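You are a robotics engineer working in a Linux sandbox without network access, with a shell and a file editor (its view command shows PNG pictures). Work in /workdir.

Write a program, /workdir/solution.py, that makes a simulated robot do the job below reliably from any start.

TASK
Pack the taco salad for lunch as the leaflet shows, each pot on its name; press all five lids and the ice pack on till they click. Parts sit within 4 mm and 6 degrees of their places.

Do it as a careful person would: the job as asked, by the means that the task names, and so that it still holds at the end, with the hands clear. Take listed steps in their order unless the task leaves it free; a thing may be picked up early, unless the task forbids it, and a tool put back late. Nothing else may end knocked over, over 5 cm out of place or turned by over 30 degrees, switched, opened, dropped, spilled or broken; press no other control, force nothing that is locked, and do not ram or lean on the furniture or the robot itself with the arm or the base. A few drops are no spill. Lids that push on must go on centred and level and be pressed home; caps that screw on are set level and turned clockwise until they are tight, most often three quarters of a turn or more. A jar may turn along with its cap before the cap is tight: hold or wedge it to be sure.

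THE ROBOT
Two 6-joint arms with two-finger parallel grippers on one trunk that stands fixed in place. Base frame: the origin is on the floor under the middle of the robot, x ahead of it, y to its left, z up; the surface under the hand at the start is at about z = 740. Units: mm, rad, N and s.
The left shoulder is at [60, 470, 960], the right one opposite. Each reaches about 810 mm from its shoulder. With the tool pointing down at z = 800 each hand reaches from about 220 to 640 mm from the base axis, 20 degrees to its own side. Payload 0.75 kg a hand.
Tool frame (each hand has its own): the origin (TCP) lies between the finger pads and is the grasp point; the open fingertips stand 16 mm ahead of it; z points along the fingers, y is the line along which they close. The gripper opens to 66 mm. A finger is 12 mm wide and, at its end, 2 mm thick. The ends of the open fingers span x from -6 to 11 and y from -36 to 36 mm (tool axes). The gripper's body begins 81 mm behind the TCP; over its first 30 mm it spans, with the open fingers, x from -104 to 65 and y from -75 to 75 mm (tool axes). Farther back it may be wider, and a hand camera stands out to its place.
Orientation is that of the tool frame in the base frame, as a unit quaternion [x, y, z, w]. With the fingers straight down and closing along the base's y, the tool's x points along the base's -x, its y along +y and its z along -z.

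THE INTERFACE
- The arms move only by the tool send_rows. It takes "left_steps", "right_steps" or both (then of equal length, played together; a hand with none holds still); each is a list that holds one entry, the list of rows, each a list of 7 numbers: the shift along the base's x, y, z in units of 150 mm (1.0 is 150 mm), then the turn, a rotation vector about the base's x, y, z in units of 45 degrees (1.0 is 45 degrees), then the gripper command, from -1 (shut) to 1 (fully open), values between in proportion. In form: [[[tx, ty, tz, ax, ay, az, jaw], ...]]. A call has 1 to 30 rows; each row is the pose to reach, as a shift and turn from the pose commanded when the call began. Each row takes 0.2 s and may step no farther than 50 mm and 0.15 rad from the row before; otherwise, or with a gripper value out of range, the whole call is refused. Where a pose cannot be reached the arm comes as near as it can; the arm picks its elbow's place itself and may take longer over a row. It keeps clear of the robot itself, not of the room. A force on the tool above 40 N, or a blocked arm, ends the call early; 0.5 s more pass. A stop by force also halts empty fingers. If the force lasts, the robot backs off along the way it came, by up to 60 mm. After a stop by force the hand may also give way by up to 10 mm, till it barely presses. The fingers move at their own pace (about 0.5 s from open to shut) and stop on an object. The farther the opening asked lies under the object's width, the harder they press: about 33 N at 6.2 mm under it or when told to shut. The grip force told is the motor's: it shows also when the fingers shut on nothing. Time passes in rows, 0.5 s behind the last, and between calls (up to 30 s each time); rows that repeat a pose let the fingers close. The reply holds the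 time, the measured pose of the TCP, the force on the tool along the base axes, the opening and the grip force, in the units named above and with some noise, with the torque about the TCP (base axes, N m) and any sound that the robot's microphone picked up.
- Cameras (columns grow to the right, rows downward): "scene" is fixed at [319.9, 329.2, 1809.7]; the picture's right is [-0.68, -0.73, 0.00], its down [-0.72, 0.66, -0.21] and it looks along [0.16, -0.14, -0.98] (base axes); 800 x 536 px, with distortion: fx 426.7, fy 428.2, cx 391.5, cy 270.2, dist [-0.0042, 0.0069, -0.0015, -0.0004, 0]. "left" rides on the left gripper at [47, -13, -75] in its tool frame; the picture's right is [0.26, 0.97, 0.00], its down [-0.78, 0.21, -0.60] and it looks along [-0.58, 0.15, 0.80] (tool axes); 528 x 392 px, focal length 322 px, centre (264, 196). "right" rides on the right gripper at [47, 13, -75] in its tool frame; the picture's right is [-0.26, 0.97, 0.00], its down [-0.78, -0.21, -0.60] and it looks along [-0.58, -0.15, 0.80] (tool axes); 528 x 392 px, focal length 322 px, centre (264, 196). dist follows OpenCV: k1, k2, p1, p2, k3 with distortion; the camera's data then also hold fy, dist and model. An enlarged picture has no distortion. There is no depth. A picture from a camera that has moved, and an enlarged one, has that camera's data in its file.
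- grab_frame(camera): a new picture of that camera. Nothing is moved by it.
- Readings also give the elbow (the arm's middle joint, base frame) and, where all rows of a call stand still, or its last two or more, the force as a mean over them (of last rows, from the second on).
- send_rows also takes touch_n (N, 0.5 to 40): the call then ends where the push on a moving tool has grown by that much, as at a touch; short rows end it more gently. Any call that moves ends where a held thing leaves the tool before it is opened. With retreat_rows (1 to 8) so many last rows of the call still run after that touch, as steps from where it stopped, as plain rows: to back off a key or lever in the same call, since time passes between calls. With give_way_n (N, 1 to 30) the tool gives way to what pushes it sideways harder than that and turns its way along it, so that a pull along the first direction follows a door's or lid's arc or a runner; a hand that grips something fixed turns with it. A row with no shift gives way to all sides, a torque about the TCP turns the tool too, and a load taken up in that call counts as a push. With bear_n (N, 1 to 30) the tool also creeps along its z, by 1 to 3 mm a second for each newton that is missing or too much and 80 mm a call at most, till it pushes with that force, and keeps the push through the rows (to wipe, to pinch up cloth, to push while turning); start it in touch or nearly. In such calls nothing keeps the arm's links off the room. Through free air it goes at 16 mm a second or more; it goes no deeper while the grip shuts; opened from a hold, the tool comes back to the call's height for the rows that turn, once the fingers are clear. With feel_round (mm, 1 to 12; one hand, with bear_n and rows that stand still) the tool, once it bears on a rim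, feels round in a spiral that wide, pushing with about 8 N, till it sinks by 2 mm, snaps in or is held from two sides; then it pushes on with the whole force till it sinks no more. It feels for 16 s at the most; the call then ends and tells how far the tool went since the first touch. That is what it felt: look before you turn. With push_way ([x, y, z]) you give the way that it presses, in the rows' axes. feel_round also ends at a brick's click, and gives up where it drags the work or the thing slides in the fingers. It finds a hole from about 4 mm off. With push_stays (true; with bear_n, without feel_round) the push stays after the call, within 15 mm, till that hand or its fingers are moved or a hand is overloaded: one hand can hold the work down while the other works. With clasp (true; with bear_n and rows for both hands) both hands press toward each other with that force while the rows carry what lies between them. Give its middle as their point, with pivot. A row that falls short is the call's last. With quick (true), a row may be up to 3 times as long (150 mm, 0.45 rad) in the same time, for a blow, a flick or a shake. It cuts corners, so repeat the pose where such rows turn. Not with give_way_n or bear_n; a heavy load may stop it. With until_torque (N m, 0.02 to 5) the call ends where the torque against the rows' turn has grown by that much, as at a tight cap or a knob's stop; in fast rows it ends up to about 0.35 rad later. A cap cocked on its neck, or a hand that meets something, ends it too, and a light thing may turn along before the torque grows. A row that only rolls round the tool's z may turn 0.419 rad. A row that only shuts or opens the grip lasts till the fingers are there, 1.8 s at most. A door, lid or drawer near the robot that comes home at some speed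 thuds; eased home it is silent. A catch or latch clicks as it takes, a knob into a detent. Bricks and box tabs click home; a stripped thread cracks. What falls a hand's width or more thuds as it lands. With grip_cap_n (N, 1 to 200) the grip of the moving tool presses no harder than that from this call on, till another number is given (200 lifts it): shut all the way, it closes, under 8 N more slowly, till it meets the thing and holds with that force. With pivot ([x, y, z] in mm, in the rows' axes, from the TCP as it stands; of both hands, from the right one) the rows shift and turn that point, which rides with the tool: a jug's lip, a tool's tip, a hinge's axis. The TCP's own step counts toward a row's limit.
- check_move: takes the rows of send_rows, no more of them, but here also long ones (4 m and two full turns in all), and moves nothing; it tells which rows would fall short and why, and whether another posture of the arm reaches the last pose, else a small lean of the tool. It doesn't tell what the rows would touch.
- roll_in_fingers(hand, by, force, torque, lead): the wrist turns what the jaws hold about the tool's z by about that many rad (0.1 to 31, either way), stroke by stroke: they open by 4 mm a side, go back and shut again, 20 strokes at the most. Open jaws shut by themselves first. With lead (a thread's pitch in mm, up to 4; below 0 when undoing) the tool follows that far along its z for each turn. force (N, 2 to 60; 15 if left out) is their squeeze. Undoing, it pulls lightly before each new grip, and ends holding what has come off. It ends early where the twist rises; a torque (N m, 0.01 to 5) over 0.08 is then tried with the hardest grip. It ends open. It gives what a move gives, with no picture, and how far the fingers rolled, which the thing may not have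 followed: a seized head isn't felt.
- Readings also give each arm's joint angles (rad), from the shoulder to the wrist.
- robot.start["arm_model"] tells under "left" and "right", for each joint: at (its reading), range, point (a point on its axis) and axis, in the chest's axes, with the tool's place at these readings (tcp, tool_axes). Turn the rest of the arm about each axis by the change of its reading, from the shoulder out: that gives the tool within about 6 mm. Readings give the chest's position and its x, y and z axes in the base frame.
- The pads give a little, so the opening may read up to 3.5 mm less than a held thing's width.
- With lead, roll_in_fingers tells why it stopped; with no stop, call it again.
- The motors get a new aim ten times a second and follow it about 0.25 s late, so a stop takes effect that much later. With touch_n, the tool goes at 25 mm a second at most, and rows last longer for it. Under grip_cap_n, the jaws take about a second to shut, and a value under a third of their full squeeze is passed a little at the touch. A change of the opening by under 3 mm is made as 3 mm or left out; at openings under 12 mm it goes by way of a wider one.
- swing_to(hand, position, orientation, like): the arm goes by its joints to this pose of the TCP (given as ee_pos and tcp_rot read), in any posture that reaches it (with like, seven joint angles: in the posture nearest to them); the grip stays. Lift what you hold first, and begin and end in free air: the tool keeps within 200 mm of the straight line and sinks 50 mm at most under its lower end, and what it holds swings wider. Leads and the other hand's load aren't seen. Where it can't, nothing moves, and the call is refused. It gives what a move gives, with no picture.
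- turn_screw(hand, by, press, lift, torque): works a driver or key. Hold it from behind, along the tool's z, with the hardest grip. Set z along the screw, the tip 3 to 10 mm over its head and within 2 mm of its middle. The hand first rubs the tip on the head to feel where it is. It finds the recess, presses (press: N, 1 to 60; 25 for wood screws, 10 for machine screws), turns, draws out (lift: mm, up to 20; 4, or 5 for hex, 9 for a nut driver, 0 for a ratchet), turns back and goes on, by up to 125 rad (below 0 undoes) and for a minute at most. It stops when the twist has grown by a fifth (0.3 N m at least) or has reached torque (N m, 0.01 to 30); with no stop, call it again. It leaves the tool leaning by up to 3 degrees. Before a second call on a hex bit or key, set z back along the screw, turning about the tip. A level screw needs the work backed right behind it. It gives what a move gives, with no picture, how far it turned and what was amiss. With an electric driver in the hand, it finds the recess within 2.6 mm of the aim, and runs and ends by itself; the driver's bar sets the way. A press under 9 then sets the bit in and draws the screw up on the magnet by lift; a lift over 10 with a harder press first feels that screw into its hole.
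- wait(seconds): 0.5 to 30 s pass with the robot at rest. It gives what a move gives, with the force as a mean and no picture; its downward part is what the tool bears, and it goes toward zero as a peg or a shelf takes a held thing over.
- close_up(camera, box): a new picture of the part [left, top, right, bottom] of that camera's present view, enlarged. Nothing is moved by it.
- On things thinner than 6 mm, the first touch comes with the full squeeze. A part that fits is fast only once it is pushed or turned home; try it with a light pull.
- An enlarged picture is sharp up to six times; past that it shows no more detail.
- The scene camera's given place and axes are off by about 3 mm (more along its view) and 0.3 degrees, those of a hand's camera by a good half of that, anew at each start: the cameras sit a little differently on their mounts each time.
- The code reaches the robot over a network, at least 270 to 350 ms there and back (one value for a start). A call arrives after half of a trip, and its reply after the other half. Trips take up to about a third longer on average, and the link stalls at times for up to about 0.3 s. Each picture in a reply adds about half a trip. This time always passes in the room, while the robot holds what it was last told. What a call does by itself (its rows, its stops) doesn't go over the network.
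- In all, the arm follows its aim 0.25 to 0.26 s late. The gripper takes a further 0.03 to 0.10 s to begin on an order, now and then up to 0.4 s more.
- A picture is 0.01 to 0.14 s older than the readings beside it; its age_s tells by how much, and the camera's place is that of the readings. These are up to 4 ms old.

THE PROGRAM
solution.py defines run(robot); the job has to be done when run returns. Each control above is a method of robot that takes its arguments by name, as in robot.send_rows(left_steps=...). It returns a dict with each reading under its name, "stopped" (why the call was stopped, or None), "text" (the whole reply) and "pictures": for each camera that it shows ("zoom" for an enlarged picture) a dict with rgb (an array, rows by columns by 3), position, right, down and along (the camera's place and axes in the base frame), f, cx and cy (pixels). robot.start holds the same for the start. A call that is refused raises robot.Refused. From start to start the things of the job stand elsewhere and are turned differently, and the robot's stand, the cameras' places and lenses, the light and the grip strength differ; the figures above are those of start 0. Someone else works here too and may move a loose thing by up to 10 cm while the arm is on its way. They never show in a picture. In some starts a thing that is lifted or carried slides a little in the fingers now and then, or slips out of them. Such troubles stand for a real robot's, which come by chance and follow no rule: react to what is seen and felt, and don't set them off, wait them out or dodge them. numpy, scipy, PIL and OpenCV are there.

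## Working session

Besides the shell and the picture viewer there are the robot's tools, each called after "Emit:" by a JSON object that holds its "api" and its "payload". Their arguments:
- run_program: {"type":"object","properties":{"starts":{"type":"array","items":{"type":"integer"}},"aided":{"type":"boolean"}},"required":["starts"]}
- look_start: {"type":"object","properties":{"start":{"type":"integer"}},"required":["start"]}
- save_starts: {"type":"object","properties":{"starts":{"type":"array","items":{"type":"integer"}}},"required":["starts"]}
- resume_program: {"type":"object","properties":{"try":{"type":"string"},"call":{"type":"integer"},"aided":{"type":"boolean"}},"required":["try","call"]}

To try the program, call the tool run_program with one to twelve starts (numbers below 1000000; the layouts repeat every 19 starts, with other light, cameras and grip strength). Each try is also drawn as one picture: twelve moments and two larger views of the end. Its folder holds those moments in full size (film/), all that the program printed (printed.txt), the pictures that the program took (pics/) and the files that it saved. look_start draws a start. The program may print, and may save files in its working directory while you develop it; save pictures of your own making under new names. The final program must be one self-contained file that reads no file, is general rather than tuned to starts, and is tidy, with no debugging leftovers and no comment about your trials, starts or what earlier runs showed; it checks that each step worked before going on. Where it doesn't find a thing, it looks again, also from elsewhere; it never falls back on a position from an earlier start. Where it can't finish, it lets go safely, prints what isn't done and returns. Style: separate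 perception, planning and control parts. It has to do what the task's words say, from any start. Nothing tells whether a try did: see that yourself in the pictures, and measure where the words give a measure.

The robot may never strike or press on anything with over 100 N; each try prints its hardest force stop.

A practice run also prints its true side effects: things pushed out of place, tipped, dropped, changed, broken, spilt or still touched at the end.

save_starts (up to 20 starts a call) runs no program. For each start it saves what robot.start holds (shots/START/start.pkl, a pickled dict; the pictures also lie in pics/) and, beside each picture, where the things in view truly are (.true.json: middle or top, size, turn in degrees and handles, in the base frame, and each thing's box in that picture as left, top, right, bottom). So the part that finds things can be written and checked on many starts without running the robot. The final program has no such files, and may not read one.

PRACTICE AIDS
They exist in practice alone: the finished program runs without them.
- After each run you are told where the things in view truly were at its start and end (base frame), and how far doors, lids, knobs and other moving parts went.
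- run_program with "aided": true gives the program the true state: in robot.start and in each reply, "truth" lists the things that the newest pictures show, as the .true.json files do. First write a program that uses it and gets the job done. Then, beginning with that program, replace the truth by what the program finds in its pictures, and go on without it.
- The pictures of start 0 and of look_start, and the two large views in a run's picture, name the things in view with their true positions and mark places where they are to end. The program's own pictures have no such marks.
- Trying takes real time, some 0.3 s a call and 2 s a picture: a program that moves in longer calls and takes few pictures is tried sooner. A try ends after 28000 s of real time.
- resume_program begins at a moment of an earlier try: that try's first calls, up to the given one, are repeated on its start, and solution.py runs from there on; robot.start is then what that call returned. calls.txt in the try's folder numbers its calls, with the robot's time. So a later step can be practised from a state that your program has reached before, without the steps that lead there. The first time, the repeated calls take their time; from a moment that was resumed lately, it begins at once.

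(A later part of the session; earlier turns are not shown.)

```bash
cd /workdir && cat src/60*
```

```text
# =====================================================================================================
# Planning: how to hold each part, which arm carries it, and where there is room
# =====================================================================================================

LEANS = np.arange(-18, 43, 6) * DEG
EASY_REACH = 575.0          # from the shoulder to the wrist
HAND_LENGTH = 200.0         # from the wrist to the TCP
RELAY_COST = 6.0


def lean_cost(lean):
    return (lean / (22 * DEG)) ** 2 + (lean / (28 * DEG)) ** 6 + 2 * (lean < 0)


@dataclass
class Handle:
    """A place where the fingers can take a part, in the part's frame."""
    point: tuple            # the fingers' middle line passes through it
    low: float              # the height of the fingertips
    width: float
    opening: float          # of the fingers as they come and go
    squeeze: float
    headings: tuple = (0.0,)
    most_lean: float = 37 * DEG
    cost: float = 0.0

    def grips(self):
        for lean, heading in itertools.product(LEANS[LEANS <= self.most_lean], self.headings):
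            rotation = hand_rotation(heading, lean)
            tip = self.point + rotation[:, 2] * (self.point[2] - self.low - 5 * abs(np.sin(lean))) / np.cos(lean)
            yield Grip(self, pose_of(tip - rotation @ FINGER_END, rotation), self.cost + lean_cost(lean))


@dataclass
class Grip:
    handle: Handle
    hand: np.ndarray        # the hand's pose in the part's frame
    cost: float

    def turned(self, yaw):
        return replace(self, hand=spin(yaw) @ self.hand)


SIDEWAYS = (np.pi / 2, -np.pi / 2)
HANDLES = {
    Holder: [Handle((0, 0, 26), 4.5, 11.4, 28, 200, most_lean=19 * DEG),
             Handle((-22, 0, 26), 20.5, 6, 22, 200, SIDEWAYS, cost=1)],
    Pot: [Handle((0, 0, 34), 26, 46, 58, 14)],
    PotLid: [Handle((0, 0, 7), 2, 53.3, 64, 20)],
    Fork: [Handle((-8, 0, 7), 1.5, 11, 24, 20, (0, np.pi))],
    IcePack: [Handle((0, 0, 15), 9, 46, 60, 200)],
    TubLid: [Handle((0, 0, 17), 12.5, 53.3, 66, 200),
             Handle((-35, 0, 17), 12.5, 53.3, 66, 200, cost=2)]
    + [Handle((-57, y, 17), 12.5, 3, 24, 200, SIDEWAYS, 43 * DEG, cost=4 + abs(y) / 5) for y in (0, -12, 12)],
    Tub: [Handle((x, -79, 82), 72, 2, 24, 200, (0, np.pi), cost=abs(x) / 40) for x in (-60, -30, 0, 30, 60)]
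    + [Handle((-99, y, 82), 72, 2, 24, 200, SIDEWAYS, cost=abs(y) / 40) for y in (-45, 0, 45)],
}


@dataclass
class Carry:
    """An arm takes a part with a grip and sets it down, turned by so much from the pose asked for."""
    arm: Arm
    grip: Grip
    turn: float
    cost: float


def clearance(hand, opening, obstacles):
    points = carry(hand, hand_points(opening))
    near = [part for part in obstacles if apart(part.pose, hand) < 150 + np.hypot(*part.shape.half)]
    return min([points[:, 2].min() - TABLE] + [part.distance(points).min() for part in near])


def pose_cost(arm, hand, opening, obstacles):
    """How awkward and how cramped it is for the hand to come down to this pose."""
    if np.linalg.norm(hand[:3, 3] - HAND_LENGTH * hand[:3, 2] - arm.chain.shoulder) > 630:
        return np.inf
    strain = arm.strain(raised(hand, 45))
    if strain == np.inf or arm.strain(hand) == np.inf:
        return np.inf
    room = clearance(hand, opening, obstacles)
    return strain + max(6 - room, 0) ** 2 / 12 + 5 * max(-room, 0) if room > -3 else np.inf


def easiest_turn(arm, pose, grip, turns, obstacles):
    return min((pose_cost(arm, pose @ grip.turned(yaw).hand, grip.handle.opening, obstacles), yaw) for yaw in turns)


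class CarryPlanner:
    """Plans carries of one part among these obstacles."""

    def __init__(self, shape, obstacles):
        self.shape, self.obstacles = shape, obstacles
        self.grips = sorted((grip for handle in HANDLES[type(shape)] for grip in handle.grips()), key=lambda grip: grip.cost)
        self.known = {}

    def end(self, arm, pose, grip):
        key = arm.side, pose.tobytes(), id(grip)
            self.known[key] = easiest_turn(arm, pose, grip, self.shape.turns, self.obstacles)

    def plan(self, arms, source, target, limit=np.inf):
        """The easiest way for one of these arms to take the part from the source to the target, or None."""
        best = None
        for grip, arm in itertools.product(self.grips, arms):
            if grip.cost >= limit:
                break
            taking, first = self.end(arm, source, grip)
            if grip.cost + taking < limit:
                setting, second = self.end(arm, target, grip)
                if grip.cost + taking + setting < limit:
                    limit = grip.cost + taking + setting
                    best = Carry(arm, grip.turned(first), second - first, limit)
        return best

    def plan_relay(self, arms, source, target, bounds, limit):
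        """A stop on the way, from which the part can be taken with a better grip or by the other arm.
        Returns the first carry and the stop, or None."""
        round_part = len(self.shape.turns) > 2
        giver = min(arms, key=lambda arm: np.linalg.norm(arm.chain.shoulder - source[:3, 3]))
        options = []
        for yaw in [0.0] if round_part else np.arange(0, 2 * np.pi / len(self.shape.turns), 15 * DEG):
            places = resting_places(self.shape, yaw, self.obstacles, bounds)
            for taker in arms:
                costs = (reach_cost(giver, places) + reach_cost(taker, places, None if round_part else yaw)
                         + reach_cost(taker, target[:2, 3]) + np.linalg.norm(places - target[:3, 3], axis=1) / 400)
                options += [(costs[k], taker, flat_pose(places[k], yaw)) for k in np.argsort(costs)[:40:5]]
        best, tried = None, 0
        for _, taker, stop in sorted(options, key=lambda option: option[0]):
            second = self.plan([taker], stop, target, limit)
            first = second and self.plan([giver], source, stop, limit - second.cost)
            if first:
                best, limit = (first, stop), first.cost + second.cost
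            tried += best is not None
            if tried > (5 if round_part else 25):
                break
        return best


def plan_poke(arms, point, obstacles):
    """The arm, and the turn of its hand, to touch this point from above with the shut fingertips."""
    options = []
    for grip, arm in itertools.product(Handle(Z, 0, 0, 0, 0).grips(), arms):
        cost, yaw = easiest_turn(arm, pose_of(point), grip, Pot.turns, obstacles)
        options.append((cost + grip.cost + 3 * arm.parked, arm, grip.turned(yaw).hand[:3, :3]))
    cost, arm, rotation = min(options, key=lambda option: option[0])
    if cost == np.inf:
        raise Trouble('no hand can get at the place to press')
    return arm, rotation


def plan_rest(arm, source, obstacles, bounds):
    """A place near the source where the arm can lay down its load as it holds it."""
    load = arm.load
    grip = replace(arm.grip, hand=inverse(load.local))
    options = []
    if tilt_of(source) < 3 * DEG and source[2, 3] < TABLE + 10:
        free = footprint_room(load.shape, source[None, :2, 3], yaw_of(source), [part for part in obstacles if not isinstance(part.shape, Board)])
        options += [(0, levelled(source))] * int(free[0] > -2)
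    for yaw in yaw_of(source) + np.array([0] if len(load.shape.turns) > 2 else [0, 30, -30, 60, -60, 90]) * DEG:
        places = resting_places(load.shape, yaw, obstacles, bounds)
        costs = 1 + np.linalg.norm(places - source[:3, 3], axis=1) / 100 + reach_cost(arm, places)
        options += [(costs[k], flat_pose(places[k], yaw)) for k in np.argsort(costs)[:200:5]]
    for _, place in sorted(options, key=lambda option: option[0]):
        cost, yaw = easiest_turn(arm, place, grip, load.shape.turns, obstacles)
        if cost < 15:
            return place @ spin(yaw)
    raise Trouble(f'there is no place to lay down the {load.name}')


def footprint_room(shape, places, yaw, obstacles):
    """For each place, the least gap between the part's outline and these things, seen from above."""
    edge = carry(spin(yaw), np.vstack([shape.contour(0, spacing=12)[0], shape.contour(0, min(shape.half) / 2, 25)[0]]))
    room = np.full(len(places), np.inf)
    for other in obstacles:
        local = carry(inverse(levelled(other.pose)), np.c_[places, np.zeros(len(places))][:, None] + edge)
        room = np.minimum(room, outline_distance(local, other.shape.half, other.shape.corner).min(1))
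    return room


def known_table(parts):
    """The corners of the stretch of table that the things themselves show to be there."""
    points = np.vstack([carry(part.pose, part.shape.contour(0)[0]) for part in parts])[:, :2]
    return points.min(0), points.max(0)


def places_on_table(shape, yaw, bounds, spacing):
    extent = np.abs(turn(Z * yaw)[:2, :2]) @ shape.half
    return np.array(list(itertools.product(*(np.arange(low, high, spacing) for low, high in zip(bounds[0] + extent, bounds[1] - extent)))))


def reach_cost(arm, places, heading=None):
    """A quick guess at the cost of the lean that it takes to reach these places: along this line, or any."""
    ways = places[..., :2] - arm.chain.shoulder[:2]
    distance = np.linalg.norm(ways, axis=-1)
    along = distance if heading is None else np.abs(ways @ [np.cos(heading), np.sin(heading)])
    spare = EASY_REACH ** 2 - distance ** 2 + along ** 2
    shift = along - np.sign(spare) * np.sqrt(np.abs(spare))
    return lean_cost(np.clip(shift, 0, None) / HAND_LENGTH * 1.05) + (np.maximum(distance - 500, 0) / 100) ** 2


def plan_tub_place(arms, tub, obstacles, bounds):
    """Where to draw the tub so that the left arm, and if it can be the right one too, works in it at ease."""
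    def awkwardness(places, yaw):
        wells = places[:, None] + Holder.wells @ turn(Z * yaw)[:2, :2].T
        left, right = (np.c_[reach_cost(arm, wells), np.tile(reach_cost(arm, places, yaw), (3, 1)).T] for arm in arms)
        return left[:, :5].sum(1) + np.minimum(right, left + RELAY_COST + 3).sum(1)

    here, heading = tub.pose[:2, 3], yaw_of(tub.pose)
    margin = min(14, footprint_room(tub.shape, here[None], heading, obstacles)[0] - 0.5)
    best, least = None, awkwardness(here[None], heading)[0] - 3
    for swivel in np.arange(-48, 49, 12) * DEG:
        places = places_on_table(tub.shape, heading + swivel, bounds, 12)
        places = places[np.linalg.norm(places - here, axis=1) < 260]
        room = footprint_room(tub.shape, places, heading + swivel, obstacles)
        for share in np.linspace(0.1, 0.9, 7):
            way = footprint_room(tub.shape, here + share * (places - here), heading + share * swivel, obstacles)
            room = np.where(way < margin, -1, room)
        costs = (awkwardness(places, heading + swivel) + np.linalg.norm(places - here, axis=1) / 200 + abs(swivel) * 3
                 + (np.maximum(30 - room, 0) / 15) ** 2 + np.where(room < 14, np.inf, 0))
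        if len(costs) and costs.min() < least:
            best, least = flat_pose([*places[np.argmin(costs)], tub.pose[2, 3]], heading + swivel), costs.min()
    return best


def resting_places(shape, yaw, obstacles, bounds):
    """Free places, with their height, where the part would lie flat on the table or on a board."""
    boards = [other for other in obstacles if isinstance(other.shape, Board)]
    places = places_on_table(shape, yaw, bounds, max(shape.half[0] / 7, 7))
    found = [np.c_[places, np.full(len(places), TABLE)][footprint_room(shape, places, yaw, boards) > 5]]
    edge = carry(spin(yaw), shape.contour(0, spacing=8)[0])
    extents = edge @ outline(1, 1, 1, 0, spacing=0.5)[1].T
    for board in boards:
        grid = itertools.product(*(np.arange(-half, half, max(shape.half[0] / 7, 7)) for half in board.shape.half), [0])
        places = carry(flat_pose([*board.pose[:2, 3], TABLE], yaw_of(board.pose)), list(grid))
        borne = board.distance(places[:, None] + edge) < -3
        steady = np.where(borne[..., None], extents, -np.inf).max(1).min(1) > 0.7 * min(shape.half)
        found.append(places[steady & (borne.all(1) | isinstance(shape, TubLid))] + Z * Board.height)
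    places = np.vstack(found)
    return places[footprint_room(shape, places[:, :2], yaw, [other for other in obstacles if other not in boards]) > 12]


@dataclass(eq=False)
class Seat:
    """Where a part belongs on its base. Heights are counted from there."""
    part: Part
    base: Part
    offset: tuple           # in the base's frame
    landmark: Part          # the large part that is measured to find the seat
    entry: float            # the height at which the part meets the base if it is off centre
    rest: float = 0.0       # the height at which it lies till it is pressed
    slack: float = 4.0      # the most by which it may be found higher than that
    play: float = 0.3       # how far it can shift in the seat
    presses: int = 0        # how many more times it may be pressed; none once it has clicked

    @property
    def pose(self):
        return self.base.pose @ pose_of(self.offset)

    @property
    def misfit(self):
        """How far the part is from its seat: sideways, above its resting height, and turned."""
        pose = inverse(self.pose) @ self.part.pose
        height = carry(pose, self.part.shape.contour(0)[0] / 2)[:, 2].max() - self.rest
        turned = 0 if len(self.part.shape.turns) > 2 else wrapped(yaw_of(pose), 2 * np.pi / len(self.part.shape.turns))
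        return np.linalg.norm(pose[:2, 3]), height, np.hypot(tilt_of(pose), turned)

    @property
    def ideal(self):
        """The pose that agrees best with the part's estimate, among those that it can have in the seat."""
        pose = inverse(self.pose) @ self.part.pose
        place = [*np.clip(pose[:2, 3], -self.play, self.play), self.rest if self.presses else 0]
        return self.pose @ flat_pose(place, yaw_of(pose))


def plan_holder_seat(world):
    return Seat(world.holder, world.tub, (0, 0, Tub.ledge), world.tub, Tub.height - Tub.ledge, slack=6, play=3)


def plan_filling(world, names):
    """The seats that follow the holder's, in the leaflet's order. The lids are shared out from left to right."""
    holder, tub = world.holder, world.tub
    pots = [Seat(world.pots[name], holder, (*well, Holder.label_z), holder, Holder.ring_top - Holder.label_z)
            for name, well in zip(names, Holder.wells)]
    pairs = zip(sorted(pots, key=lambda seat: -seat.pose[1, 3]), sorted(world.lids, key=lambda lid: -lid.pose[1, 3]))
    lids = [Seat(lid, pot.part, (0, 0, Pot.height - 9), holder, 9, rest=1, slack=3, presses=3) for pot, lid in pairs]
    return [*pots, *lids,
            Seat(world.fork, holder, (1, 0, Holder.cradle_floor), holder, 12, play=3),
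            Seat(world.tub_lid, tub, (0, 0, Tub.height - 9), tub, 9, rest=1, presses=3),
            Seat(world.ice, world.tub_lid, (0, 0, TubLid.height), world.tub_lid, 10, rest=6, slack=3.5, presses=3)]


def plan_carry(arms, seat, obstacles, bounds):
    """The next carry toward the seat, and the place where it ends if that is only a stop on the way."""
    part = seat.part
    planner = CarryPlanner(part.shape, obstacles)
    direct = planner.plan(arms, part.pose, seat.pose)
    limit = direct.cost - RELAY_COST if direct else np.inf
    relay = limit > 2 and planner.plan_relay(arms, part.pose, seat.pose, bounds, limit)
    if not relay and not direct:
        raise Trouble(f'there is no way to carry the {part.name}')
    return relay or (direct, None)
```

```bash
cd /workdir && cat src/65* src/70*
```

```text
# =====================================================================================================
# Control: getting about, and handling the parts by sight and touch
# =====================================================================================================

PRESS_FORCES = (8, 13, 17, 21, 25, 28, 31)
HOPS = [(0, 0), (0, 0)] + [(radius * np.cos(angle), radius * np.sin(angle))
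                           for radius, first in ((1.8, 0), (3.4, 30)) for angle in (first + np.array([0, 180, 60, 240, 120, 300])) * DEG]


class Hands:
    def __init__(self, arms, world):
        self.arms, self.world = arms, world

    # ---- getting about

    def headroom(self, arm, hand):
        """How far the hand, with its load, is above the height at which it may travel."""
        tops = [part.pose[2, 3] + part.shape.height for part in self.world.parts]
        points = [carry(hand, hand_points(arm.opening))] + (arm.load.shape.hulls(hand @ arm.load.local) if arm.load else [])
        return np.vstack(points)[:, 2].min() - max(tops + [TABLE + Tub.height]) - 25

    def aloft(self, arm, hand):
        return arm.within_reach(raised(hand, max(-self.headroom(arm, hand), 0)))

    def rise(self, arm):
        height = -self.headroom(arm, arm.pose)
        if height > 8:
            if height > 45:
                arm.line(arm.within_reach(raised(arm.pose, 40)), free=False)
            arm.line(self.aloft(arm, arm.pose), pace=20)

    def withdraw(self, arm):
        if not arm.parked:
            self.rise(arm)
            arm.travel(arm.park_pose())
            arm.park()

    def fly(self, arm, goal):
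        """Go up, over and down to the goal, with the other arm out of the way."""
        for other in self.arms:
            if other is not arm:
                self.withdraw(other)
        self.rise(arm)
        over = self.aloft(arm, goal)
        arm.travel(over)
        if np.linalg.norm(over[:3, 3] - goal[:3, 3]) > 3:
            arm.line(goal)

    def descend(self, arm, goal):
        """From a vantage, move across till over the goal and then down to it."""
        above = arm.within_reach(raised(goal, max(-self.headroom(arm, goal) - 12, 0)))
        arm.line(above)
        if np.linalg.norm(above[:3, 3] - goal[:3, 3]) > 1:
            arm.line(goal)

    # ---- looking

    def look(self, arm, part):
        picture = self.world.photograph(arm)
        if not self.world.measure(picture, part):
            raise Trouble(f'the {part.name} is not seen where it should be')
        return picture

    def go_to_vantage(self, arm, hand, part):
        """Go to where the camera sees the part that the hand will meet at this pose."""
        back = 20 + 0.45 * part.shape.half[0]
        pose = hand @ pose_of([back, 0, -2 * back])
        self.fly(arm, arm.within_reach(pose @ pose_of([0, 0, min(self.headroom(arm, pose), 0) / -hand[2, 2]])))

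    def go_to_look_past_load(self, arm, hand):
        """Go to where the camera sees, beyond the load, the place that this will have at that pose."""
        sights = arm.load.shape.hulls(hand @ arm.load.local)[0] - carry(hand, arm.mount[:3, 3])
        ahead = unit(-hand[:3, 0] * [1, 1, 0])
        slope = np.max(sights @ ahead / np.maximum(-sights[:, 2], 40))
        height = max(-self.headroom(arm, hand), 0)
        self.fly(arm, arm.within_reach(pose_of(Z * height - ahead * min(slope * height + 45, 150)) @ hand))

    # ---- taking and letting go

    def grasp(self, arm, part, grip):
        """Look once more from close by, go down and close the fingers on the part."""
        handle, height = grip.handle, 15
        while clearance(raised(part.pose @ grip.hand, height), FULL_OPENING, self.world.parts) < 7:
            height += 3
        self.descend(arm, raised(part.pose @ grip.hand, height))
        self.look(arm, part)
        arm.set_jaw(handle.opening)
        goal = part.pose @ grip.hand
        arm.settle(raised(goal, height - 3), 1.2)
        if arm.lower(goal, 8) > 3.5:
            raise Trouble(f'the fingers came down on something by the {part.name}')
        arm.settle(goal, 1.5, tries=1)
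        arm.grip = grip
        arm.set_jaw(0, handle.squeeze)
        self.world.jostle(part)
        if not arm.holding:
            raise Trouble(f'the fingers missed the {part.name}')

    def lift(self, arm, part):
        arm.load = part
        self.world.put_in_hand(part, arm.hand, arm.grip.hand)
        arm.line(raised(arm.pose, 25), pace=8)
        self.look(arm, part)

    def lay_down(self, arm, place):
        """Set the load down on the table or a board."""
        part = arm.load
        self.fly(arm, raised(place @ inverse(part.local), 15))
        self.world.measure(self.world.photograph(arm), part)
        arm.lower(raised(place @ inverse(part.local), -4))
        self.let_go(arm)

    def let_go(self, arm, base=None):
        """Open the fingers no more than it takes, go up clear of everything, and open them fully."""
        part, arm.load = arm.load, None
        if part is not None and base is not None:
            self.world.put(part, part.pose, doubt_about(part.shape, 2, 2, 1.5), base)
        elif part is not None:
            self.world.put(part, levelled(part.pose), doubt_about(part.shape, 3, 3, 1))
        if arm.grip is not None:
            arm.set_jaw(arm.grip.handle.opening)
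            arm.grip = None
        self.rise(arm)
        arm.set_jaw(FULL_OPENING)

    def slide(self, arm, part, place):
        """Draw the part that the fingers pinch along the table to this place."""
        shift = flat_pose([*place[:2, 3], 0], yaw_of(place)) @ inverse(flat_pose([*part.pose[:2, 3], 0], yaw_of(part.pose)))
        arm.line(shift @ arm.pose, pace=8, free=False)
        self.world.put(part, levelled(shift @ part.pose), doubt_about(part.shape, 6, 0.3, 0.05))
        self.let_go(arm)

    # ---- fitting and pressing

    def insert(self, arm, seat, yaw):
        """Set the load into its seat. While it stops on the rim, lift it, look again and try a little aside."""
        part, world = arm.load, self.world

        def goal(height, shift=(0, 0)):
            return pose_of([*shift, height]) @ seat.pose @ spin(yaw) @ inverse(part.local)

        def look():
            picture = self.look(arm, part)
            seen = world.measure(picture, seat.landmark)
            if seen and seat.base is not seat.landmark:
                world.measure(picture, seat.base)
            return seen

        for count, shift in enumerate(HOPS):
            if count % 4 == 0:
                self.go_to_look_past_load(arm, goal(min(seat.entry, 50 * part.shape.large)))
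                if look() is False:
                    raise Trouble(f'the {seat.landmark.name} is not seen where it should be')
                if pose_cost(arm, goal(0), arm.grip.handle.opening, world.others(part)) > 40:
                    raise Trouble(f'the {part.name} cannot be put in as it is held')
                self.descend(arm, goal(seat.entry + 7))
            look()
            arm.settle(goal(seat.entry + 3, shift), 0.5, part.local[:3, 3])
            arm.lower(goal(seat.rest - 3, shift))
            world.jostle(seat.base)
            self.look(arm, part)
            if seat.misfit[1] < seat.slack:
                arm.push(arm.pose, 0)
                return self.let_go(arm, seat.base)
            arm.line(raised(arm.pose, 10), free=False)
        raise Trouble(f'the {part.name} does not go into its seat')

    def press(self, seat):
        """Press on the middle of the part with the shut fingertips, harder and harder till it clicks."""
        part = seat.part
        arm, rotation = plan_poke(self.arms, carry(part.pose, Z * part.shape.height), self.world.others(part))
        low_edge = FINGER_END - X * np.clip(rotation[2, 0] * 100, -5, 5)

        def touch(height):
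            return pose_of(carry(part.pose, Z * (part.shape.height + height)) - rotation @ low_edge, rotation)

        self.go_to_vantage(arm, touch(0), part)
        self.look(arm, part)
        self.descend(arm, touch(25))
        self.look(arm, part)
        arm.set_jaw(0)
        arm.settle(touch(5), 1)
        clicks = arm.clicks
        if arm.lower(touch(-4), 4) < 1.5 and arm.lower(touch(-12), 4) < 1.5:
            raise Trouble(f'the fingers did not meet the {part.name}')
        for force in PRESS_FORCES:
            if arm.clicks == clicks:
                arm.push(touch(0), force)
        arm.push(touch(0), 1)
        self.world.jostle(part)
        self.let_go(arm)
        return arm.clicks > clicks


# =====================================================================================================
# The job
# =====================================================================================================

MOST_STEPS, MOST_TROUBLES = 130, 20
LOOKOUTS = [(320, 330), (320, -280), (320, 90), (320, -60), (450, 420), (450, -380), (450, 200), (450, -150)]


class Job:
    """Works step by step. Each step is chosen from the state of things, so that one which fails is repeated."""

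    def __init__(self, robot):
        self.robot = robot
        self.arms = [Arm(robot, side) for side in ('left', 'right')]
        self.world = World([arm.hand for arm in self.arms])
        self.hands = Hands(self.arms, self.world)
        self.seats = [plan_holder_seat(self.world)]
        self.unmounted, self.uncalibrated = list(self.arms), list(self.arms)
        self.names = self.bounds = self.source = self.tub_place = None
        self.troubles = 0
        self.muddled = True

    def next_step(self):
        world = self.world
        if self.muddled:
            return self.take_stock
        if self.uncalibrated:
            return self.calibrate
        if world.tub_lid.base is None and (self.tub_place is None or apart(self.tub_place, world.tub.pose) > 20):
            return self.draw_tub_near
        for seat in self.seats:
            if seat.part.base is not seat.base:
                return partial(self.carry, seat)
            if not seat.part.checked:
                return partial(self.inspect, seat)
            if seat.presses:
                return partial(self.press, seat)
        if len(self.seats) == 1:
            return lambda: self.seats.extend(plan_filling(world, self.names))
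        return None

    def work(self):
        for _ in range(MOST_STEPS):
            step = self.next_step()
            if step is None:
                return
            try:
                step()
            except (Trouble, self.robot.Refused) as trouble:
                print(f'Trouble: {trouble}')
                self.troubles, self.muddled = self.troubles + 1, True
                if self.troubles > MOST_TROUBLES:
                    return

    def finish(self):
        """Lay down whatever is still held, move the arms clear, and say what is not done."""
        for arm in self.arms:
            for action in (self.unload, self.hands.let_go, self.hands.withdraw):
                try:
                    action(arm)
                except (Trouble, self.robot.Refused) as trouble:
                    print(f'Trouble: {trouble}')
        undone = [part.name for part in self.world.everything if not part.checked and part not in [self.world.tub, *self.world.boards]]
        print('Not packed: ' + ', '.join(undone) if undone else 'The lunch is packed.')

    def start(self):
        for arm in self.arms:
            self.check_mount(arm)
            arm.park()

    # ---- taking stock

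    def check_mount(self, arm):
        mount = find_mount(arm) if arm in self.unmounted else None
        if mount is not None:
            arm.mount = mount
            self.unmounted.remove(arm)

    def take_stock(self):
        """Get the hands clear, find all loose things, and lay down what is still held."""
        for arm in self.arms:
            if arm.load is None or not arm.holding:
                self.hands.let_go(arm)
            self.hands.withdraw(arm)
        self.survey()
        for arm in self.arms:
            self.unload(arm)
        self.muddled = False

    def unload(self, arm):
        if arm.load is not None:
            self.hands.lay_down(arm, plan_rest(arm, self.source, self.world.parts, self.bounds))

    def views(self):
        """Views of the table: from the scene camera, and from the free hands at one lookout after another."""
        yield self.world.scan_by_scene_camera(self.robot)
        for x, y in LOOKOUTS:
            arm = self.arms[y < 0]
            if arm.load is None:
                self.hands.fly(arm, arm.within_reach(pose_of([x, y, TABLE + 280], hand_rotation(0, -12 * DEG))))
                yield self.world.scan_by_hand(arm)

    def survey(self):
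        world = self.world
        missing = [part for part in world.everything if part.base is None]
        for count, view in enumerate(self.views()):
            missing = world.find_all(view, missing)
            sought = [part for part in missing if part not in world.boards or (part.local is None and count < 4)]
            if not sought:
                break
        unknown = [part.name for part in missing if part.local is None and part not in world.boards]
        if unknown:
            raise Trouble(f'not found: {", ".join(unknown)}')
        if self.bounds is None:
            self.bounds = known_table(world.parts)

    def calibrate(self):
        """Look at a large flat part from several sides to learn how a hand truly stands; read the holder's labels."""
        world, arm = self.world, self.uncalibrated[-1]
        part = sorted([world.holder, world.tub_lid], key=lambda part: -part.pose[1, 3])[self.arms.index(arm)]
        bearing = np.arctan2(*(part.pose[:3, 3] - arm.chain.shoulder)[1::-1])
        readings, views = [], 0
        for swivel, lean in np.array([(0, 0), (55, 0), (-55, 0), (0, 20), (25, -12), (-25, -12)]) * DEG:
            hand = pose_of(part.pose[:3, 3], hand_rotation(bearing + swivel, lean)) @ pose_of([70, 0, -170])
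            self.hands.fly(arm, self.hands.aloft(arm, hand))
            self.check_mount(arm)
            picture = world.photograph(arm)
            if world.measure(picture, part) and world.measure(picture, part):
                views += 1
                readings += [label_scores(picture, part)] if part is world.holder else []
            if views >= 4:
                break
        else:
            raise Trouble(f'the {arm.side} camera does not see the {part.name} well')
        if readings:
            self.names = read_names(readings)
        self.uncalibrated.remove(arm)

    # ---- packing

    def draw_tub_near(self):
        """Pinch the tub's wall and slide it to where the arms can work in it."""
        world, hands, tub, arm = self.world, self.hands, self.world.tub, self.arms[0]
        planned = tub.pose
        place = plan_tub_place(self.arms, tub, world.others(tub), self.bounds)
        planner = CarryPlanner(tub.shape, world.others(tub))
        planner.grips = [grip for grip in planner.grips if clearance(tub.pose @ grip.hand, grip.handle.opening, world.parts) > 2]
        plan = place is not None and planner.plan([arm], tub.pose, place)
        if not plan:
            self.tub_place = tub.pose
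            return
        rotation = (tub.pose @ plan.grip.hand)[:3, :3]
        hands.go_to_vantage(arm, pose_of(tub.pose[:3, 3] + Z * Tub.height, rotation), tub)
        hands.look(arm, tub)
        if apart(tub.pose, planned) < 15:
            hands.grasp(arm, tub, plan.grip)
            hands.slide(arm, tub, place)
            hands.go_to_vantage(arm, pose_of(tub.pose[:3, 3] + Z * Tub.height, arm.pose[:3, :3]), tub)
            hands.look(arm, tub)
            self.tub_place = place

    def carry(self, seat):
        """Take the part to its seat, or to a stop on the way there."""
        hands, part = self.hands, seat.part
        plan, stop = plan_carry(self.arms, seat, self.world.others(part), self.bounds)
        arm, source, target = plan.arm, part.pose, seat.pose
        if stop is None and part.shape.large:
            hand = raised(seat.pose @ plan.grip.turned(plan.turn).hand, seat.entry + 10)
            hands.go_to_vantage(arm, hand, seat.landmark)
            hands.look(arm, seat.landmark)
            hands.descend(arm, raised(hand, 20))
            hands.look(arm, seat.landmark)
        hands.go_to_vantage(arm, part.pose @ plan.grip.hand, part)
        hands.look(arm, part)
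        if max(apart(part.pose, source), apart(seat.pose, target)) > 15 or angle_between(part.pose[:3, 2], source[:3, 2]) > 5 * DEG:
            return
        hands.grasp(arm, part, plan.grip)
        self.source = part.pose
        hands.lift(arm, part)
        if stop is not None:
            return hands.lay_down(arm, stop @ spin(plan.turn))
        clicks = arm.clicks
        hands.insert(arm, seat, plan.turn)
        if arm.clicks > clicks:
            seat.presses = 0

    def inspect(self, seat):
        """See whether the part sits well; one that does not counts as loose again."""
        world, part = self.world, seat.part
        arm = min(self.arms, key=lambda arm: (arm.parked, np.linalg.norm(arm.chain.shoulder - part.pose[:3, 3])))
        heading = np.arctan2(*(part.pose[:3, 3] - arm.chain.shoulder)[1::-1])
        top = carry(part.pose, Z * part.shape.height)
        self.hands.go_to_vantage(arm, pose_of(top, hand_rotation(heading, 0)), part if part.shape.large else seat.landmark)
        picture = world.photograph(arm)
        world.measure(picture, seat.landmark)
        seen = world.measure(picture, part)
        sideways, height, turned = seat.misfit
        if seen and sideways < 3.5 and abs(height) < seat.slack + seat.rest and turned < 5 * DEG:
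            world.put(part, seat.ideal, doubt_about(part.shape, min(seat.play, 0.7), 0.4, 0.2), seat.base)
            part.checked = True
        else:
            world.put(part, part.pose, doubt_about(part.shape, 2, 2, 2))
            if not seen:
                raise Trouble(f'the {part.name} is not seen in its seat')

    def press(self, seat):
        clicked = self.hands.press(seat)
        seat.presses = 0 if clicked else seat.presses - 1
        self.world.put(seat.part, seat.ideal, doubt_about(seat.part.shape, 1, 1, 1), seat.base)
        if not clicked:
            print(f'The {seat.part.name} has not clicked.')


def run(robot):
    job = Job(robot)
    job.start()
    job.work()
    job.finish()
```

```bash
cd /workdir && cat dev.py v.py pr.sh r
```

```text
# ---------------- development logging (not part of the final program)
import pickle, time, traceback, sys, os
np.set_printoptions(suppress=True, linewidth=220, precision=1, sign=' ')
def fmt(step): return np.r_[step[:3], step[3:] / DEG]
def pf(p): return f'[{p[0,3]:.1f} {p[1,3]:.1f} {p[2,3]:.1f} y{yaw_of(p)/DEG:.0f} t{tilt_of(p)/DEG:.1f}]'
class Rec:
    def __init__(s, robot): s.r, s.n, s.log, s.start, s.Refused, s.t, s.truth = robot, 0, [], robot.start, robot.Refused, 0, robot.start.get('truth')
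    def __getattr__(s, name):
        def call(**kw):
            r = s.last = getattr(s.r, name)(**kw); s.n += 1; s.t = r.get('time', s.t); s.truth = r.get('truth') or s.truth
            extra = [l for l in r['text'].split('\n') if any(w in l.lower() for w in ('sound', 'heard', 'click', 'thud', 'stopped', 'reach'))]
            if extra: print(f'   #{s.n} TEXT', ' | '.join(extra)[:300])
            return r
        return call
REC = None; LOG = dict(pics={}, fits=[], moves=[], events=[], pushes=[]); JOB = None
def to_plain(shape):
    if isinstance(shape, Group): return ('Group', [(to_plain(s), p) for s, p in shape.members], [(to_plain(s), p) for s, p in shape.bystanders])
    return (type(shape).__name__, dict(vars(shape)))
def keep(picture):
    if not hasattr(picture, 'tag'):
        picture.tag = REC.n; big = picture.rgb.shape[1] > 600
        LOG['pics'][REC.n] = dict(jpg=cv2.imencode('.jpg', picture.rgb, [1, 93 if big else 97, cv2.IMWRITE_JPEG_SAMPLING_FACTOR, cv2.IMWRITE_JPEG_SAMPLING_FACTOR_444])[1], pose=picture.pose, f=picture.focal, c=picture.centre, blocked=cv2.imencode('.png', picture.blocked)[1], state=getattr(picture, 'state', None))
_fit = fit_pose; LAST = []; NAME = ['']
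def fit_pose(picture, shape, guess, spread, hulls=(), margin=1.5):
    f = _fit(picture, shape, guess, spread, hulls, margin); keep(picture); LAST.append(f)
    LOG['fits'].append((picture.tag, NAME[0], pickle.dumps(to_plain(shape)), guess, spread, list(hulls), f.pose, f.found, f.sought, picture.pose))
    return f
def traced(cls, name):
    def deco(show):
        f = getattr(cls, name); setattr(cls, name, lambda self, *a, **k: show(f, self, *a, **k))
    return deco
def ident(fr): return None if fr is None else JOB.world.everything.index(fr) if isinstance(fr, Part) else 'scene' if fr is JOB.world.scene else 'left' if fr is JOB.arms[0].hand else 'right'
USED = []
@traced(World, 'absorb')
def _(f, s, picture, part, fit):
    USED.append(fit); LOG['events'].append(('see', picture.tag, ident(picture.carrier), getattr(picture, 'state', None), picture.pose, ident(part), part.pose, fit.pose, fit.information, fit.pull, fit.found, fit.sought)); f(s, picture, part, fit)
@traced(World, 'put')
def _(f, s, part, pose, spread, base=None):
    f(s, part, pose, spread, base); LOG['events'].append(('put', REC.n, ident(part), ident(base), part.local, spread))
@traced(World, 'jostle')
def _(f, s, part):
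    f(s, part); LOG['events'].append(('jostle', REC.n, ident(part)))
@traced(World, 'measure')
def _(f, s, picture, part):
    LAST.clear(); USED.clear(); NAME[0] = part.name; p0 = part.pose; r = f(s, picture, part)
    k = [i for i, x in enumerate(LAST) if USED and x is USED[0]]
    print(f'   #{picture.tag} see {part.name}{"(held)" if isinstance(part.root, Hand) else ""} {r}', ' '.join(('*' if i in k else '') + f'{x.found}/{x.sought}' for i, x in enumerate(LAST)), fmt(step_between(p0, USED[0].pose)) if USED else '', '->', pf(part.pose)); return r
@traced(World, 'find')
def _(f, s, view, part, found):
    LAST.clear(); USED.clear(); NAME[0] = part.name; keep(view); r = f(s, view, part, found)
    print(f'   #{view.tag} find {part.name} {r}', (f'{USED[0].found}/{USED[0].sought} ' + pf(part.pose)) if r else ' '.join(f'{x.found}/{x.sought}' for x in LAST)); return r
@traced(World, 'photograph')
def _(f, s, arm):
    p = f(s, arm); p.state = dict(side=arm.side, joints=arm.joints, reading=arm.hand.reading, mount=arm.mount, opening=arm.opening, load=arm.load and arm.load.name); return p
@traced(Arm, 'follow')
def _(f, s, path, free=True):
    e = dict(n=REC.n, side=s.side, start=s.joints, path=np.array(path), free=free, load=s.load and s.load.name, state=s.friction.state.copy(), before=s.command); s.sent = []
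    f(s, path, free); e.update(end=s.joints, sent=[s.chain.solve(c) for c in s.sent], force=s.force); LOG['moves'].append(e)
@traced(Arm, 'play')
def _(f, s, commands, **o):
    s.sent = commands; f(s, commands, **o)
@traced(Arm, 'line')
def _(f, s, goal, pace=15.0, free=True):
    f(s, goal, pace, free); e = step_between(goal, s.pose)
    if pace in (4, 10): print(f'  #{REC.n} {s.side[0]} {"set" if free else "low"} z {s.pose[2,3]:.1f} err', fmt(e), 'F', s.force)
@traced(Arm, 'push')
def _(f, s, over, force):
    q = s.joints; f(s, over, force); LOG['pushes'].append((REC.n, s.side, force, q, s.joints, s.chain.solve(s.command), s.force)); print(f'  #{REC.n} {s.side[0]} push {force} off', fmt(step_between(over, s.pose)), 'F', s.force)
@traced(Arm, 'set_jaw')
def _(f, s, opening, squeeze=200):
    n = REC.n; f(s, opening, squeeze)
    if REC.n > n and opening == 0: print(f'  #{REC.n} {s.side[0]} shut -> {s.opening}')
_pc = plan_carry
def plan_carry(arms, seat, *a):
    t = time.process_time(); plan, stop = _pc(arms, seat, *a); h = seat.part.pose @ plan.grip.hand
    print(f' PLAN {seat.part.name} {pf(seat.part.pose)} {plan.arm.side} cost {plan.cost:.1f} lean {np.arccos(-plan.grip.hand[2,2])/DEG:.0f} pt {plan.grip.handle.point} head {np.arctan2(-h[1,0],-h[0,0])/DEG:.0f} stop {stop is not None and pf(stop)} cpu {time.process_time()-t:.1f}')
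    return plan, stop
_tp = plan_tub_place
def plan_tub_place(arms, tub, obstacles, bounds):
    p = _tp(arms, tub, obstacles, bounds); print(f' TUB {pf(tub.pose)} ->', p is not None and pf(p)); return p
_mf = Seat.misfit.fget
def _misfit(s):
    m = _mf(s); print(f'  #{REC.n} MISFIT {sys._getframe(1).f_code.co_name} {s.part.name} side {m[0]:.1f} height {m[1]:.1f} turn {m[2]/DEG:.1f}'); return m
Seat.misfit = property(_misfit)
class _P(pickle.Pickler):
    def persistent_id(s, o): return 'robot' if o is REC else o.__name__ if isinstance(o, type) and globals().get(o.__name__) is o else None
class _U(pickle.Unpickler):
    def persistent_load(s, k): return REC if k == 'robot' else globals()[k]
STOP = lambda job: False
@traced(Job, 'next_step')
def _(f, s):
    _P(open(f'ck{REC.n}.pkl', 'wb')).dump(s); step = None if STOP(s) else f(s)
    if step: print(f'STEP #{REC.n} t {REC.t:.0f}', getattr(step, 'func', step).__name__, *[a.part.name for a in getattr(step, 'args', [])], flush=True)
    return step
RESUME = None
def dev_run(robot, body=None):
    global REC, JOB
    REC = Rec(robot); t0 = time.time()
    try:
        if RESUME:
            JOB = _U(open(f'/workdir/runs/{RESUME[0]}/ck{RESUME[1]}.pkl', 'rb')).load(); REC.n = RESUME[1]
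        else:
            JOB = Job(REC); JOB.start()
        (body or Job.work)(JOB); JOB.finish()
    except Exception: traceback.print_exc(file=sys.stdout)
    print('END calls', REC.n, 'sim', REC.t, 'real', round(time.time() - t0), 'cpu', round(time.process_time()), 'troubles', JOB.troubles)
    LOG['start'] = {k: v for k, v in robot.start.items() if k != 'pictures'}; pickle.dump(LOG, open('log.pkl', 'wb'))
def run(robot): dev_run(robot)
"view logged hand pictures with fit overlays: ./r v.py RUN n1 n2 ... [cols=3] [k=1]"
from off import *
import core
def unplain(p):
    if p[0]=='Group': return Group([(unplain(s),q) for s,q in p[1]],[(unplain(s),q) for s,q in p[2]])
    s=object.__new__(getattr(core,p[0])); s.__dict__.update(p[1]); return s
def loadlog(run): return pickle.load(open(rundir(run)+'/log.pkl','rb'))
def getpic(d,n):
    e=d['pics'][n]; p=Picture(dict(rgb=cv2.imdecode(e['jpg'],1),f=e['f'],cx=e['c'][0]+.5,cy=e['c'][1]+.5),e['pose']); p.blocked=cv2.imdecode(e['blocked'],0); return p
def fits(d,n): return [dict(name=f[1],shape=unplain(pickle.loads(f[2])),guess=f[3],spread=f[4],hulls=f[5],pose=f[6],found=f[7],sought=f[8]) for f in d['fits'] if f[0]==n]
def loadscan(path):
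    e=pickle.load(open(path,'rb')); p=Picture(dict(rgb=cv2.imdecode(e['png'],1),f=e['f'],cx=e['c'][0]+.5,cy=e['c'][1]+.5),e['pose']); p.blocked=cv2.imdecode(e['blocked'],0); return p
if __name__=='__main__':
    o=dict(a.split('=') for a in sys.argv[2:] if '=' in a); d=loadlog(sys.argv[1]); ims=[]
    for n in [int(a) for a in sys.argv[2:] if '=' not in a]:
        p=getpic(d,n); F=fits(d,n); last={f['name']:f for f in sorted(F,key=lambda f:f['found']/max(f['sought'],1))}
        ims.append((str(n),draw(p,[] if o.get('raw') else [(f['shape'],f[o.get('w','pose')]) for f in last.values()],float(o.get('k',1)),mask=not o.get('raw'))))
    sheet(ims,int(o.get('cols',3)))
#!/bin/bash
# compact view of a run's prints: ./pr.sh RUN [from-pattern]
sed -n "/${2:-.}/,\$p" /workdir/runs/$1*/printed.txt | grep -v " set z" | cut -c1-${3:-170} | awk '/ low z/{buf[n++]=$0; next} {for(i=(n>2?n-2:0);i<n;i++)print buf[i]; n=0; print}'
#!/bin/bash
cd /workdir; cat src/*.py > core.py; PYTHONPATH=/workdir:$PYTHONPATH python3 "$@"
```

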